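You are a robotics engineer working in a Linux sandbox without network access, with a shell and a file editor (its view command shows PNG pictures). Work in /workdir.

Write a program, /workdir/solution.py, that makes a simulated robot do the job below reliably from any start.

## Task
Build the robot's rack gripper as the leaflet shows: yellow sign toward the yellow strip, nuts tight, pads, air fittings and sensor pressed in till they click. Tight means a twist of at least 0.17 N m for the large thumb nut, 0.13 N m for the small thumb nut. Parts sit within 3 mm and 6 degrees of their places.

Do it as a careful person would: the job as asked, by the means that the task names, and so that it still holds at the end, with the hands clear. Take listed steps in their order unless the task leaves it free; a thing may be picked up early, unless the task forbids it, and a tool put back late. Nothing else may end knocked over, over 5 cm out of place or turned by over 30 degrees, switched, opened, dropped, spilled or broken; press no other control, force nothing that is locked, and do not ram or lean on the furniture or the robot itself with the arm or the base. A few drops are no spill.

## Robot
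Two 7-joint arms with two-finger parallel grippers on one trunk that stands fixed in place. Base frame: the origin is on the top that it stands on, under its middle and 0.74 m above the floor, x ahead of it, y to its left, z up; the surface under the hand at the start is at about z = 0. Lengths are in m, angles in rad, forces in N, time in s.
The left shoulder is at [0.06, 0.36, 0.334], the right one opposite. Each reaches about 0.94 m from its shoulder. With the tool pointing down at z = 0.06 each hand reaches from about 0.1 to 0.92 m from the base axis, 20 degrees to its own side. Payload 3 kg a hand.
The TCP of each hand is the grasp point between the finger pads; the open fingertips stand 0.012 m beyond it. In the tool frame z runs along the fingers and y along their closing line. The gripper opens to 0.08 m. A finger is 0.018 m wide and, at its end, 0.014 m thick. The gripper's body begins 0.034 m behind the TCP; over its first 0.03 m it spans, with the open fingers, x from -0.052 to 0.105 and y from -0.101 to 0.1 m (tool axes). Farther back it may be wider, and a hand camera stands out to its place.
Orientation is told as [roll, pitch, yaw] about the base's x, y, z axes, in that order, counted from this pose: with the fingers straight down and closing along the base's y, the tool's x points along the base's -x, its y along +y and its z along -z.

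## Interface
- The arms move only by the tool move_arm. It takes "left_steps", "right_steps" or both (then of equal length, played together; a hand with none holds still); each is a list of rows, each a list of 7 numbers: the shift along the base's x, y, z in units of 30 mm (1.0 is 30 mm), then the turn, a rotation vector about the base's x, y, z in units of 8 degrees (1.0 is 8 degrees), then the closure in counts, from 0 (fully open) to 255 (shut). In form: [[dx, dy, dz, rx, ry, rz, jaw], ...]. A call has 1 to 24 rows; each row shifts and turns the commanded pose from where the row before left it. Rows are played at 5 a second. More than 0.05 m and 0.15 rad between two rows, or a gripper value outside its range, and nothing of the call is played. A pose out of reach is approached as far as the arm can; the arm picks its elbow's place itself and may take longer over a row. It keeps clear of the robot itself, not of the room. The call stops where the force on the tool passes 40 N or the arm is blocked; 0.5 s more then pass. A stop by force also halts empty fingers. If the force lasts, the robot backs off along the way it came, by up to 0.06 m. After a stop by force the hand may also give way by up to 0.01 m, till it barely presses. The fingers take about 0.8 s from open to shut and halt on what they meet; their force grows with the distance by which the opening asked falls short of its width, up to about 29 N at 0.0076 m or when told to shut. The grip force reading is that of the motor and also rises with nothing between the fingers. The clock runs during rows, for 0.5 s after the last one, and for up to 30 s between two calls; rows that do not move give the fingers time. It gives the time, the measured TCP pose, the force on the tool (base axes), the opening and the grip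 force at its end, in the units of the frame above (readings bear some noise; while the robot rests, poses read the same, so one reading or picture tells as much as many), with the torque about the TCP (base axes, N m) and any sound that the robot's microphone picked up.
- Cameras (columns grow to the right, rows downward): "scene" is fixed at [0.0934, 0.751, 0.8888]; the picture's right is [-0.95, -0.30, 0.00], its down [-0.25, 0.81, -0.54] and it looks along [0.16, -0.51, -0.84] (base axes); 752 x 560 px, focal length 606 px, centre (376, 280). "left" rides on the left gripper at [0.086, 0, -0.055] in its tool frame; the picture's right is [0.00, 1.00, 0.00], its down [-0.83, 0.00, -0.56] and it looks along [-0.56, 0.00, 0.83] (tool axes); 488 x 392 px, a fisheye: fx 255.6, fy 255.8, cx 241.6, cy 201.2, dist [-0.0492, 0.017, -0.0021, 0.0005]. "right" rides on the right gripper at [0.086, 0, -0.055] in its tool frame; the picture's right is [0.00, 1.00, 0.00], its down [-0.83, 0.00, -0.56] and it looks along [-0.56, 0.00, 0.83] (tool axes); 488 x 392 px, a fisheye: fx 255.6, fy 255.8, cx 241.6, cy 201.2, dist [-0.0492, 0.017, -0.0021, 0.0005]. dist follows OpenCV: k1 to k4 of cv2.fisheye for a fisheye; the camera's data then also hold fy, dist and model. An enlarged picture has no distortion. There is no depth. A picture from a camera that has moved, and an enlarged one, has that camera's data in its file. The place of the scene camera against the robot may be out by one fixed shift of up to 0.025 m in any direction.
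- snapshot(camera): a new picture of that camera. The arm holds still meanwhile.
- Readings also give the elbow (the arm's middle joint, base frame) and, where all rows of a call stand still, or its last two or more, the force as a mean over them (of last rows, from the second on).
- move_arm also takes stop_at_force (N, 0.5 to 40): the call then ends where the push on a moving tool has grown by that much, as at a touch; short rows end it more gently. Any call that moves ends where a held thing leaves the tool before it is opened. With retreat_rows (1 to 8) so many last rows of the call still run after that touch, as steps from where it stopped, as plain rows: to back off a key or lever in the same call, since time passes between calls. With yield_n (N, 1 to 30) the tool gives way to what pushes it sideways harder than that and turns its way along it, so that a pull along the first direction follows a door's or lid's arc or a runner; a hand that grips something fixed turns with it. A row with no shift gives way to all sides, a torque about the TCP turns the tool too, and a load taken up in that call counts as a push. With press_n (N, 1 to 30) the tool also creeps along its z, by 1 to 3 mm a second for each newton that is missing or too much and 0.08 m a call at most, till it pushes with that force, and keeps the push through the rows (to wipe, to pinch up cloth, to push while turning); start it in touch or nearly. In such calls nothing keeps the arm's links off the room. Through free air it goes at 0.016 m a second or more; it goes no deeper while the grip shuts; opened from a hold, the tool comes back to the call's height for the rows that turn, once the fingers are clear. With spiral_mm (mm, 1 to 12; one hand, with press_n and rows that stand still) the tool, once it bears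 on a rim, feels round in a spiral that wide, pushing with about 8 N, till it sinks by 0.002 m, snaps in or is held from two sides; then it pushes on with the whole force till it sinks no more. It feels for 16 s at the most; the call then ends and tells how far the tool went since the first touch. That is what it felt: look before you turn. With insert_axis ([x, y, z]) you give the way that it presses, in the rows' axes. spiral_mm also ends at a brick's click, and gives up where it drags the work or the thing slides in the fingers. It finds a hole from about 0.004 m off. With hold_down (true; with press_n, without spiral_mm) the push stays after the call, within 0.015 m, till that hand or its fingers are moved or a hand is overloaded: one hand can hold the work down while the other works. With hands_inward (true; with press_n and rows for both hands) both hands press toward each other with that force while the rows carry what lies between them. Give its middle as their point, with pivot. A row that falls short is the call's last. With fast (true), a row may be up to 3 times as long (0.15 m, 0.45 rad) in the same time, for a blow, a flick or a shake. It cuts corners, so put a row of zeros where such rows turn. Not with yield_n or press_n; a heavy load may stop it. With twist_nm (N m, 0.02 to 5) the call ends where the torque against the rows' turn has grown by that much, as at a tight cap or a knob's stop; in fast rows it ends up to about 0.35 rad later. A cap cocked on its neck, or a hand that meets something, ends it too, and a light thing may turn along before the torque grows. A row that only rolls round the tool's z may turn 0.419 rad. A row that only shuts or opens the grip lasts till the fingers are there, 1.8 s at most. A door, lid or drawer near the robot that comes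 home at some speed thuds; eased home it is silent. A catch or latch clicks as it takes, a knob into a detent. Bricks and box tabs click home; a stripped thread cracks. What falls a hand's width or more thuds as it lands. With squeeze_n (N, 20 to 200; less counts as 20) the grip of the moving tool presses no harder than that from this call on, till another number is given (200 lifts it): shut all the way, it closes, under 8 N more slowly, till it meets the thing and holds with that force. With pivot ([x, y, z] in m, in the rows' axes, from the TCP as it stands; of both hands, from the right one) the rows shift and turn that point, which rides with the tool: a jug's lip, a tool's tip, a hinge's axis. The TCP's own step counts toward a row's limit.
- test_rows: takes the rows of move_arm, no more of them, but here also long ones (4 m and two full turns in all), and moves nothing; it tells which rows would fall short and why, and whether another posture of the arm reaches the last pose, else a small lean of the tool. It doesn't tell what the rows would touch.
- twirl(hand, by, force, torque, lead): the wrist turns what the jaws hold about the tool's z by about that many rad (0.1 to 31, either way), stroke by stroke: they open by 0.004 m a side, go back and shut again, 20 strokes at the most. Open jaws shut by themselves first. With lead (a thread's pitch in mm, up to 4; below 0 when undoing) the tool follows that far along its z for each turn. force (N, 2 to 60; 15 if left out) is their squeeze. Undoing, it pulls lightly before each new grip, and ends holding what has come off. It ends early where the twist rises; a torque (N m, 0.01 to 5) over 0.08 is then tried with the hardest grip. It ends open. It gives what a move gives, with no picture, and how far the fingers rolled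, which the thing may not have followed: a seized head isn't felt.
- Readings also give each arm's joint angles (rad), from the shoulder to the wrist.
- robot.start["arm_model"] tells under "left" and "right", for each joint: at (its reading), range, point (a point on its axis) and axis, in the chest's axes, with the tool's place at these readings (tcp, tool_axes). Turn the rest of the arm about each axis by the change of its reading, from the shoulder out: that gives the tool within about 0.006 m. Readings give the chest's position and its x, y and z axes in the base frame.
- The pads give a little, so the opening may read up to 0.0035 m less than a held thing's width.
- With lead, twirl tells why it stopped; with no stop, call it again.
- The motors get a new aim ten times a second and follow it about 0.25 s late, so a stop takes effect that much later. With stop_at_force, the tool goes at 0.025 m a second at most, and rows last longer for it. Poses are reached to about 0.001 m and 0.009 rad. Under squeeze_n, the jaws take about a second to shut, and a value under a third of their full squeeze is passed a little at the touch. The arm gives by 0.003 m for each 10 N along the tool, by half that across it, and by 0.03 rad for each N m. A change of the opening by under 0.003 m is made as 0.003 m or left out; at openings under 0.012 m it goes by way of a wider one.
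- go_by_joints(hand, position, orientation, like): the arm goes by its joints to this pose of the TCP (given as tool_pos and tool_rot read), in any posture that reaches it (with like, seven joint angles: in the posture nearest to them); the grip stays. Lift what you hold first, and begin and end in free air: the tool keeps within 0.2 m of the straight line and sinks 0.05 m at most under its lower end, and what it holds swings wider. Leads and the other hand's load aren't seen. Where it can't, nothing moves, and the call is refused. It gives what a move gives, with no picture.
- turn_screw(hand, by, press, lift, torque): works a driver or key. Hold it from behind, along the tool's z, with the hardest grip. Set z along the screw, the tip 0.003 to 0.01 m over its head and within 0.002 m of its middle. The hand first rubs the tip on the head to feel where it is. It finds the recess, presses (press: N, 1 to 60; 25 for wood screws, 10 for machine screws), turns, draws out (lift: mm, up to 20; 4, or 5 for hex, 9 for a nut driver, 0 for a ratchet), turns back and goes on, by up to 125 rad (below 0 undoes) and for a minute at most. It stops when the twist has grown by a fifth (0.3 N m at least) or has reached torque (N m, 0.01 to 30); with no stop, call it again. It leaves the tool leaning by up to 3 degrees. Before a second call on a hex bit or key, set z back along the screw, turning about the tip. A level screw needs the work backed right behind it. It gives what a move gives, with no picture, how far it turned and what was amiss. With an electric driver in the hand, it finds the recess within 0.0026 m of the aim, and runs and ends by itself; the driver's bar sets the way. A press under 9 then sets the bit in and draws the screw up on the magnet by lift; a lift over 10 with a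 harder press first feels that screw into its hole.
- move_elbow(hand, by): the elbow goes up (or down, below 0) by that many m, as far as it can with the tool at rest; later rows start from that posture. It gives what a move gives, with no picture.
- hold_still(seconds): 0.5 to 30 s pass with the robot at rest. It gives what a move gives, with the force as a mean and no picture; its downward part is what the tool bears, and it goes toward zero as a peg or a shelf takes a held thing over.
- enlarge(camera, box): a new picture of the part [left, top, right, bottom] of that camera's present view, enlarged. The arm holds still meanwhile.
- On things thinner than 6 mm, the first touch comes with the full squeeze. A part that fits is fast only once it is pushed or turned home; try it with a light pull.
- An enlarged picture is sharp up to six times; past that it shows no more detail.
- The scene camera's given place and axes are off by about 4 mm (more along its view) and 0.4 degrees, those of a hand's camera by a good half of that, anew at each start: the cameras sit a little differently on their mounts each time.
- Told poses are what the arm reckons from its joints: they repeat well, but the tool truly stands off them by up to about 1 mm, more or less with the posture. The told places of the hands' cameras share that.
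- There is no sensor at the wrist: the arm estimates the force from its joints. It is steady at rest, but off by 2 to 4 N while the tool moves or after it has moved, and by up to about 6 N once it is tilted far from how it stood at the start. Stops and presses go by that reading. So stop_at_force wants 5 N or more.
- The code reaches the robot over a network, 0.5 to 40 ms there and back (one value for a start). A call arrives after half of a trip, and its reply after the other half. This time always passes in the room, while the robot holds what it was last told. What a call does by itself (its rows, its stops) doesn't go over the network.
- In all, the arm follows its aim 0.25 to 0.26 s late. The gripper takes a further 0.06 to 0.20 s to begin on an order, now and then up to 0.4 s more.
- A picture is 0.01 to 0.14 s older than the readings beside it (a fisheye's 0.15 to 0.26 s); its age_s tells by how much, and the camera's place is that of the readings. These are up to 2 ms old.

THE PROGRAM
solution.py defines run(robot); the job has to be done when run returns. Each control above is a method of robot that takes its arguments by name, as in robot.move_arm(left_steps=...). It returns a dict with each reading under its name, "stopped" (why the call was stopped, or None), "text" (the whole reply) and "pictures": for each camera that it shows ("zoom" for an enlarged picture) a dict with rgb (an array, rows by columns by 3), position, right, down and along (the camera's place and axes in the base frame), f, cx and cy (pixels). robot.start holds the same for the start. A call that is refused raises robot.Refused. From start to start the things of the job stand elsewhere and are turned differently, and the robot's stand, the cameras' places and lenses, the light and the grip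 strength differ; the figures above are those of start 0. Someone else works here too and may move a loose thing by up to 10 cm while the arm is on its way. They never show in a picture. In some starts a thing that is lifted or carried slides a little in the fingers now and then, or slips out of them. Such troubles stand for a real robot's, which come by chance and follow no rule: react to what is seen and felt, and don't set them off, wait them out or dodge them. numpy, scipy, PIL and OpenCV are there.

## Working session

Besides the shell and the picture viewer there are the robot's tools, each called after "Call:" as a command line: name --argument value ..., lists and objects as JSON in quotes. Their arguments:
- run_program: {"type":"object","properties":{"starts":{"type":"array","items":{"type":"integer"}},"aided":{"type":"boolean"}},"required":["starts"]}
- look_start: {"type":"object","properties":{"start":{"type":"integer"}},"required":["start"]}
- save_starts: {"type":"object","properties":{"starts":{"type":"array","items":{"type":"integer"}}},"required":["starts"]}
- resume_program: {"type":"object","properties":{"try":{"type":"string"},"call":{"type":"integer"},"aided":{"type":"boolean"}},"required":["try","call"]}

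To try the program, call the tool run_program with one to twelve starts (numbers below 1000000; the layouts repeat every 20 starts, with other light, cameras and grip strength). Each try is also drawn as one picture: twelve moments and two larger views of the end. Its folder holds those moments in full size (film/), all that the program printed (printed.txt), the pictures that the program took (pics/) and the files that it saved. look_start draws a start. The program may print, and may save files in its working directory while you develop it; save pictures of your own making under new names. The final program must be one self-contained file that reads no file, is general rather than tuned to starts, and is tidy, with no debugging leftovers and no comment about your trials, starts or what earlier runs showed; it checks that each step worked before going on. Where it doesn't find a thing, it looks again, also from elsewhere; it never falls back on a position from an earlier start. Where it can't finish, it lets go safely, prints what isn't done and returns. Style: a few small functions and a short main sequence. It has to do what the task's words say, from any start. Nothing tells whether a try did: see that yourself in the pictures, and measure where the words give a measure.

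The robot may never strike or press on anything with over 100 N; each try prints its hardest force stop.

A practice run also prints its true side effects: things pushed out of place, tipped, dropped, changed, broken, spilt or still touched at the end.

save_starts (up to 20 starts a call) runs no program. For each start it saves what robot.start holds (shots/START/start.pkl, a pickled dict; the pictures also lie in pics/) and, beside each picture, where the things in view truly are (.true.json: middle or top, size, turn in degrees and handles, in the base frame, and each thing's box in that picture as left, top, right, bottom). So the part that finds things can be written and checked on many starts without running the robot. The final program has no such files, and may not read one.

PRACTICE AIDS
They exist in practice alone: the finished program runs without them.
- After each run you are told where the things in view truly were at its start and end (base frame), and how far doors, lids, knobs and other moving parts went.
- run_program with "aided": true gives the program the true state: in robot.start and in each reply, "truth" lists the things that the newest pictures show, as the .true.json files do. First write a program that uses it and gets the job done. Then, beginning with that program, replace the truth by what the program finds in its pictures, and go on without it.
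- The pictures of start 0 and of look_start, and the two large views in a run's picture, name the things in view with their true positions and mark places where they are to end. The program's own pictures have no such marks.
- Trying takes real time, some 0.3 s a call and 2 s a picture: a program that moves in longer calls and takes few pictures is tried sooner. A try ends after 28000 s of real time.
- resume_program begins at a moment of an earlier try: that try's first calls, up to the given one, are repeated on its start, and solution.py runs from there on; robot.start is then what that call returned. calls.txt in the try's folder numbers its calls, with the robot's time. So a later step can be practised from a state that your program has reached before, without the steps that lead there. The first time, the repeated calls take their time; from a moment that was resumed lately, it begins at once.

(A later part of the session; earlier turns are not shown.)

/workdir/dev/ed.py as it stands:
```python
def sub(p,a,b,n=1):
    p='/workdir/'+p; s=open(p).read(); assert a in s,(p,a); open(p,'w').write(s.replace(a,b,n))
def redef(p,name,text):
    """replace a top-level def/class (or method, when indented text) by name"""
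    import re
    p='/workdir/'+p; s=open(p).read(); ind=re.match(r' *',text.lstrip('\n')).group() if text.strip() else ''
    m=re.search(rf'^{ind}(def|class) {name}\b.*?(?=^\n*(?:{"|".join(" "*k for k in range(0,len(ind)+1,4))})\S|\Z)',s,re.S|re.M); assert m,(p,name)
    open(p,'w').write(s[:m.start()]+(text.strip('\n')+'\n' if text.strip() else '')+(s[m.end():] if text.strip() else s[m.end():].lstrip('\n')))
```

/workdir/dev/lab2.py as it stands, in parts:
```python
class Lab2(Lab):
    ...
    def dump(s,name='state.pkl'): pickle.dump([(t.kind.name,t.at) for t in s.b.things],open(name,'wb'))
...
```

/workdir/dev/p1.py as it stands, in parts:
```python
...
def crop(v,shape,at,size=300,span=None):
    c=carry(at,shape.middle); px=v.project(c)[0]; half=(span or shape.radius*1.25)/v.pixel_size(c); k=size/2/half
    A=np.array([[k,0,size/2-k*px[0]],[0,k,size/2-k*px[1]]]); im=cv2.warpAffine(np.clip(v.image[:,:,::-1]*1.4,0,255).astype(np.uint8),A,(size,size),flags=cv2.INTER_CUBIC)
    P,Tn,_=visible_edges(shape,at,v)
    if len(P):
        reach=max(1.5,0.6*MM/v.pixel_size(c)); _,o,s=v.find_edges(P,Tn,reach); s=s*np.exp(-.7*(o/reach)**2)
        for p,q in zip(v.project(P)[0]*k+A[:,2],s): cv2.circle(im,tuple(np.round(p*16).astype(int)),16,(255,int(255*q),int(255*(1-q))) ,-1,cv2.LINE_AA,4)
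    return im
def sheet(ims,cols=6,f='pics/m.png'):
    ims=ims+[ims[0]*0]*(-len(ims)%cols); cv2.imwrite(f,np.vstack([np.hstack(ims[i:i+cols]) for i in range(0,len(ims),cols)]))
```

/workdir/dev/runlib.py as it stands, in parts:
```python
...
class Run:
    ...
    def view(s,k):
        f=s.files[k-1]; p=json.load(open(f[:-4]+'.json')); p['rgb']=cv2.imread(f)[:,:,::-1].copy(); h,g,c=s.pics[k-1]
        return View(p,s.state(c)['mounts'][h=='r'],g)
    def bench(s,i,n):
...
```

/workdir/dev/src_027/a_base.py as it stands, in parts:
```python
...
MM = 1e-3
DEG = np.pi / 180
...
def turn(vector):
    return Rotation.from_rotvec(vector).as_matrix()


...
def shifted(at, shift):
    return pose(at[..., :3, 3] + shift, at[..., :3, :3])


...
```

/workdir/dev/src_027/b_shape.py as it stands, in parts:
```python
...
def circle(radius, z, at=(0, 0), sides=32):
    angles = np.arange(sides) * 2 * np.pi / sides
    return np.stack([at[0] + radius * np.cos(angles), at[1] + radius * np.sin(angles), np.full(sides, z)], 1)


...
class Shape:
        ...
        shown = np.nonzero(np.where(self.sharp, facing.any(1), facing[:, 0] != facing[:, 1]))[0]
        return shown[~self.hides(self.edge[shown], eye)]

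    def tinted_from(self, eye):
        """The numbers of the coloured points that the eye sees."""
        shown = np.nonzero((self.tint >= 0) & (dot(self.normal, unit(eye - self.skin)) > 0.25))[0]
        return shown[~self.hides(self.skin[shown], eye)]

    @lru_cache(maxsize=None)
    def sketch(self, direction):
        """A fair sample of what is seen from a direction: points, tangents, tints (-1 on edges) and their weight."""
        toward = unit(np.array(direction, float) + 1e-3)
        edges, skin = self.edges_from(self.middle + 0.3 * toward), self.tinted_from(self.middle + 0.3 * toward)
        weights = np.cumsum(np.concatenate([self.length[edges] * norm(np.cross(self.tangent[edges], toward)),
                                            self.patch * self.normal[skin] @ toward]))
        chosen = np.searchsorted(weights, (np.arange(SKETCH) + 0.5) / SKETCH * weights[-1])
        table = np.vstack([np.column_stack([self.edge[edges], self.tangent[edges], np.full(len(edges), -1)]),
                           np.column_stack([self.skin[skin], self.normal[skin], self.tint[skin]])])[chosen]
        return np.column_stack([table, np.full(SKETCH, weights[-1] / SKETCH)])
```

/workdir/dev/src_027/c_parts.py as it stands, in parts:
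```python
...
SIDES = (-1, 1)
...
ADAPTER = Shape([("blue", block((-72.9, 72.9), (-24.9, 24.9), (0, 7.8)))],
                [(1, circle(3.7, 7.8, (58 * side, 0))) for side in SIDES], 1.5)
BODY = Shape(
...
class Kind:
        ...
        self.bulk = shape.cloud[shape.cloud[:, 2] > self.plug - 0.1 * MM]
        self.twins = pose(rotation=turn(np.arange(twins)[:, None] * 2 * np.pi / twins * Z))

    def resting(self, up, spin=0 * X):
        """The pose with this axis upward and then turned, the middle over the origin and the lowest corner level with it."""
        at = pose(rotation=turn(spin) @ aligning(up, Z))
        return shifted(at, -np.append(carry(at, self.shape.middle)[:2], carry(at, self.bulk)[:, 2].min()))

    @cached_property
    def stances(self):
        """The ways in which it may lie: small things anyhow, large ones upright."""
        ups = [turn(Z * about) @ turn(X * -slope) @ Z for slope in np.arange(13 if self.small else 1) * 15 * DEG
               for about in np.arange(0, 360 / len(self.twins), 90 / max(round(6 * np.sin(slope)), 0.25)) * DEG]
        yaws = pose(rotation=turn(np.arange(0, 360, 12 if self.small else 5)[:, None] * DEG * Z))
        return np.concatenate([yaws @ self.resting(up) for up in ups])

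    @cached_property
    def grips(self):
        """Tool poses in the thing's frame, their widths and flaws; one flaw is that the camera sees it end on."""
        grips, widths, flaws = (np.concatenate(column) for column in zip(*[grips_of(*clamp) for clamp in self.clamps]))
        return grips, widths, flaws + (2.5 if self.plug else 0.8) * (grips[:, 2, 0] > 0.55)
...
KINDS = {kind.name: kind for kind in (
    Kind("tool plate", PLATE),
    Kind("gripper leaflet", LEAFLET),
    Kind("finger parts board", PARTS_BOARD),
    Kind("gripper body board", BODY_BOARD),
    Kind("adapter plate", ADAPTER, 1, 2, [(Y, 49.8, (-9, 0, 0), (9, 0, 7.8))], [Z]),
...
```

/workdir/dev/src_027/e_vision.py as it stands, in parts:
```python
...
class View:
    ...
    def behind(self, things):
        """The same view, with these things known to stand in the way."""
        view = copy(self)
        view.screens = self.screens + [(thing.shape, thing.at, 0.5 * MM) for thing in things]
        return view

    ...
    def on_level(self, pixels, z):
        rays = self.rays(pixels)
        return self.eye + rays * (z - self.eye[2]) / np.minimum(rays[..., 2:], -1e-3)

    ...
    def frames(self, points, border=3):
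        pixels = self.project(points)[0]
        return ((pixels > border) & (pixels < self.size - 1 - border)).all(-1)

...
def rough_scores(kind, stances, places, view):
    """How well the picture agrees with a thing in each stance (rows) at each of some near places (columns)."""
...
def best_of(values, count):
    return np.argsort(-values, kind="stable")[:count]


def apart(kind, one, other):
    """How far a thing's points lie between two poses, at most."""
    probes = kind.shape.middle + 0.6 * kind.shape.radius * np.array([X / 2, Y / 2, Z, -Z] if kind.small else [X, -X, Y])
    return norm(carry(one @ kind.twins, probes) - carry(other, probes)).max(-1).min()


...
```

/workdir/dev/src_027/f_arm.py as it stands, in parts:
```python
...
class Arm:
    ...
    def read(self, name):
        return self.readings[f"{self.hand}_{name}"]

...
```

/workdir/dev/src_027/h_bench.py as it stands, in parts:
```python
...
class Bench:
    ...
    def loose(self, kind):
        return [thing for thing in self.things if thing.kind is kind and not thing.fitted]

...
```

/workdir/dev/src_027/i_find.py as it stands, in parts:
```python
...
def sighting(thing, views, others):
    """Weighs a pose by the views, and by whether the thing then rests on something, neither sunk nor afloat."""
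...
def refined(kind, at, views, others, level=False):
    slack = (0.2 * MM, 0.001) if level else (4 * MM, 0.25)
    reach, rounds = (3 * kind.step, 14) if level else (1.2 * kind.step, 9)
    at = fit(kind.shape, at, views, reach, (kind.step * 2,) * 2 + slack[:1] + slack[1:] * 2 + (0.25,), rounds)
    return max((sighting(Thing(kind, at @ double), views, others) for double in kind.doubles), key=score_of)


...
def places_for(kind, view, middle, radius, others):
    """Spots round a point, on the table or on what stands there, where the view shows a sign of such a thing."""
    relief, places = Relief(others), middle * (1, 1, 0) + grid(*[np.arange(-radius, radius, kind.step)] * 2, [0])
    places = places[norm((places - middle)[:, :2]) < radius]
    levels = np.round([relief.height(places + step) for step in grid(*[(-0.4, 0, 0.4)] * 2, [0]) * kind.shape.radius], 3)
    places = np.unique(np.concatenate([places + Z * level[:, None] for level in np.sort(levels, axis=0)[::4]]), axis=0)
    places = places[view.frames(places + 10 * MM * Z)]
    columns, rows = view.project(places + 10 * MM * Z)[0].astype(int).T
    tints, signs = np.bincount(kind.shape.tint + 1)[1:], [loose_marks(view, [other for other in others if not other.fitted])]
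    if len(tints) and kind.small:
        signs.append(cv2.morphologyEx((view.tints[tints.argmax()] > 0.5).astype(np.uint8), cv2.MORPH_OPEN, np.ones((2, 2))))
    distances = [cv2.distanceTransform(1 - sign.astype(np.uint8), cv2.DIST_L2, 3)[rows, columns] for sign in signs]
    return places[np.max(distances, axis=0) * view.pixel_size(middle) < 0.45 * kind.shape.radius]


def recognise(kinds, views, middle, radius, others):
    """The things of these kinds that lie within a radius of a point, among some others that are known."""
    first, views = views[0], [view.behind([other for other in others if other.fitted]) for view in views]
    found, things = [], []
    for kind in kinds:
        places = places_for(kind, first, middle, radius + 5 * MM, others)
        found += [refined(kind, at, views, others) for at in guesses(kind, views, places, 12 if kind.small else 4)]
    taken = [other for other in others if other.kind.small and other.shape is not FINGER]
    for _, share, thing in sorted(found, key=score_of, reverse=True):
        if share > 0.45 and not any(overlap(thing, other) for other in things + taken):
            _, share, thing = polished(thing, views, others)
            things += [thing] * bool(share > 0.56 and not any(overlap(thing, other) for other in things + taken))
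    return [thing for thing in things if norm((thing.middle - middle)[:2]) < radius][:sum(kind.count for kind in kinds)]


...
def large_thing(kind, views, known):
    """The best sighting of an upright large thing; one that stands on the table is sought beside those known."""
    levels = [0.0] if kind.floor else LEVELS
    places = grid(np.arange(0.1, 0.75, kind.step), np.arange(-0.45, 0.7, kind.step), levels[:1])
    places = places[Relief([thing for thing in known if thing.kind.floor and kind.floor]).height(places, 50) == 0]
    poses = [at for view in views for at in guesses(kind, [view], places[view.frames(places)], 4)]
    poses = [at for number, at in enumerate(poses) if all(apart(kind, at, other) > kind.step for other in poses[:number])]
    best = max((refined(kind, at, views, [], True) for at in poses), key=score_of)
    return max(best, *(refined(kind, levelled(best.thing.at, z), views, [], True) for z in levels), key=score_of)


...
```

View /workdir/pics/m.png

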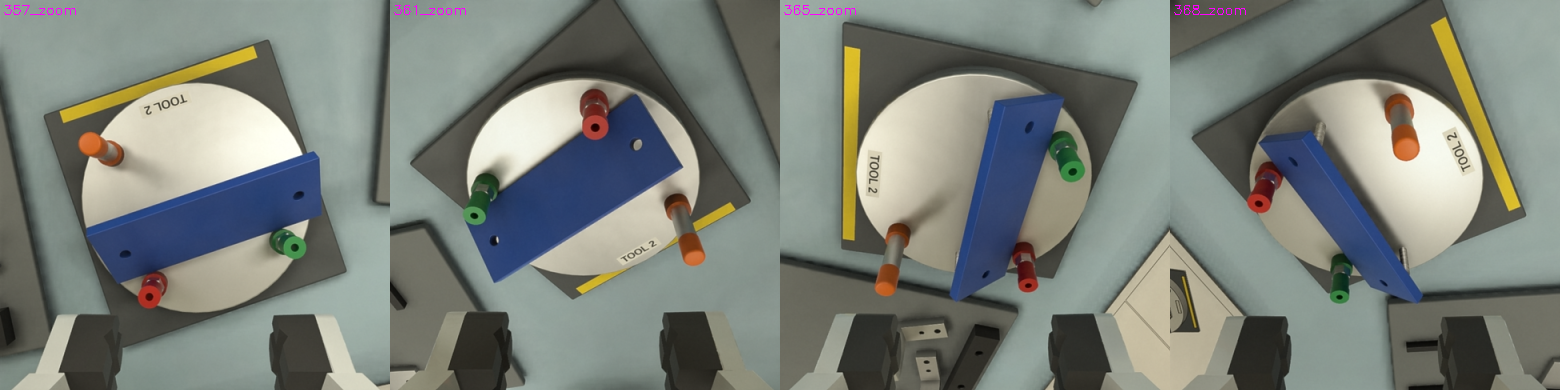

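```bash
cd /workdir; cat > /tmp/e1.py <<'E'
exec(open('/workdir/dev/ed.py').read())
sub('src/c_parts.py','''    @cached_property
    def stances(self):
        """The ways in which it may lie: small things anyhow, large ones upright."""
        ups = [turn(Z * about) @ turn(X * -slope) @ Z for slope in np.arange(13 if self.small else 1) * 15 * DEG
''','''    @lru_cache(maxsize=None)
    def stances(self, steepest):
        """The ways in which it may lie, turned from upright by up to so many degrees."""
        ups = [turn(Z * about) @ turn(X * -slope) @ Z for slope in np.arange(0, steepest + 1, 15) * DEG
''')
sub('src/c_parts.py','''[(1, circle(3.7, 7.8, (58 * side, 0))) for side in SIDES], 1.5)''','''[(face, circle(3.7, 3.9 + 3.9 * face, (58 * side, 0))) for side in SIDES for face in SIDES], 1.5)''')
redef('src/e_vision.py','guesses','''
def guesses(kind, stances, views, places, count):
    """The likeliest unlike poses of a thing in one of the stances whose foot is at one of the places."""
    cells = np.floor(places / (14 * kind.step, 14 * kind.step, 25 * MM)) @ (1, 1e3, 1e6)
    found, chosen = [], []
    for cell in np.unique(cells):
        scores = rough_scores(kind, stances, places[cells == cell], views[0])
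        likely, near = stances[best_of(scores.max(1), 400)], places[cells == cell][best_of(scores.max(0), 150)]
        scores = sum(rough_scores(kind, likely, near, view) for view in views)
        found += [(scores[row].max(), shifted(likely[row], near[scores[row].argmax()])) for row in best_of(scores.max(1), 60)]
    for _, at in sorted(found, key=lambda guess: -guess[0]):
        if len(chosen) < count and all(apart(kind, at, other) > 2.2 * kind.step for other in chosen):
            chosen.append(at)
    return chosen
''')
sub('src/i_find.py','''    places = np.unique(np.concatenate([places + Z * level[:, None] for level in np.sort(levels, axis=0)[::4]]), axis=0)
''','''    levels = np.sort(levels, axis=0)[::4] if kind.small else np.arange(0, levels.max() + 0.03, 8 * MM)[:, None]
    places = np.unique(np.concatenate([places + Z * level[:, None] for level in levels]), axis=0)
''')
sub('src/i_find.py','''        found += [refined(kind, at, views, others) for at in guesses(kind, views, places, 12 if kind.small else 4)]
''','''        stances = kind.stances(90 if kind.shape is ADAPTER else 180)
        found += [refined(kind, at, views, others) for at in guesses(kind, stances, views, places, 12)]
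''')
sub('src/i_find.py','guesses(kind, [view], places[view.frames(places)], 4)','guesses(kind, kind.stances(0), [view], places[view.frames(places)], 4)')
E
python3 /tmp/e1.py; cat dev/load.py; cat > dev/g0.py <<'E'
exec(open('/workdir/dev/runlib.py').read())
def show(t): return f"{t.kind.name} {(t.middle*1000).round(1)} z-axis {t.at[:3,2].round(2)} x-axis {t.at[:3,0].round(2)}"
for name,n,ks,kind in (('027_start0',0,range(72,76),'adapter plate'),('027_start11',11,range(86,90),'gripper body')):
    r=Run(name); i=[k for k,s in enumerate(r.S) if s['step']=='recover' and s['call']<=r.pics[ks[0]-1][2]][-1]
    b=r.bench(i,n); kind=KINDS[kind]; p=b.loose(kind)[0].middle
    views=[r.view(k) for k in ks]; p=np.append(views[0].on_level(views[0].size/2,0.03)[:2],0.03)
    others=[t for t in b.things if t.fitted or t.kind is not kind]
    t0=time.time(); f=recognise([kind],views,p,0.045,others); print(time.time()-t0,[(show(t),sighting(t,[v.behind([o for o in others if o.fitted]) for v in views],others).share) for t in f])
    sheet([crop(v,f[0].shape,f[0].at,380) for v in views],4,f'pics/m{n}.png'); pickle.dump(f[0].at,open(f'/tmp/at{n}.pkl','wb'))
E
OPENBLAS_NUM_THREADS=1 /usr/bin/time -v python3 dev/g0.py 2>&1 | grep -v -E "^\s" ; 
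```

```text
import glob,pickle,json,sys,time
exec(''.join(open(f).read() for f in sorted(glob.glob('/workdir/src/*.py'))))
np.set_printoptions(precision=2,suppress=True,linewidth=170)
bash: line 268: /usr/bin/time: No such file or directory
```

```bash
cd /workdir; echo "import resource; print(resource.getrusage(0).ru_maxrss>>10)" >> dev/g0.py; OPENBLAS_NUM_THREADS=1 python3 dev/g0.py
```

```text
9.128436088562012 [('adapter plate [399.9 200.1  43.5] z-axis [0.66 0.08 0.75] x-axis [-0.11  0.99 -0.  ]', np.float64(0.8835138235498123))]
18.370543956756592 [('gripper body [267.5 365.7  41.3] z-axis [-0.  0.  1.] x-axis [-0.9   0.44 -0.  ]', np.float64(0.7879871974729145))]
408
```

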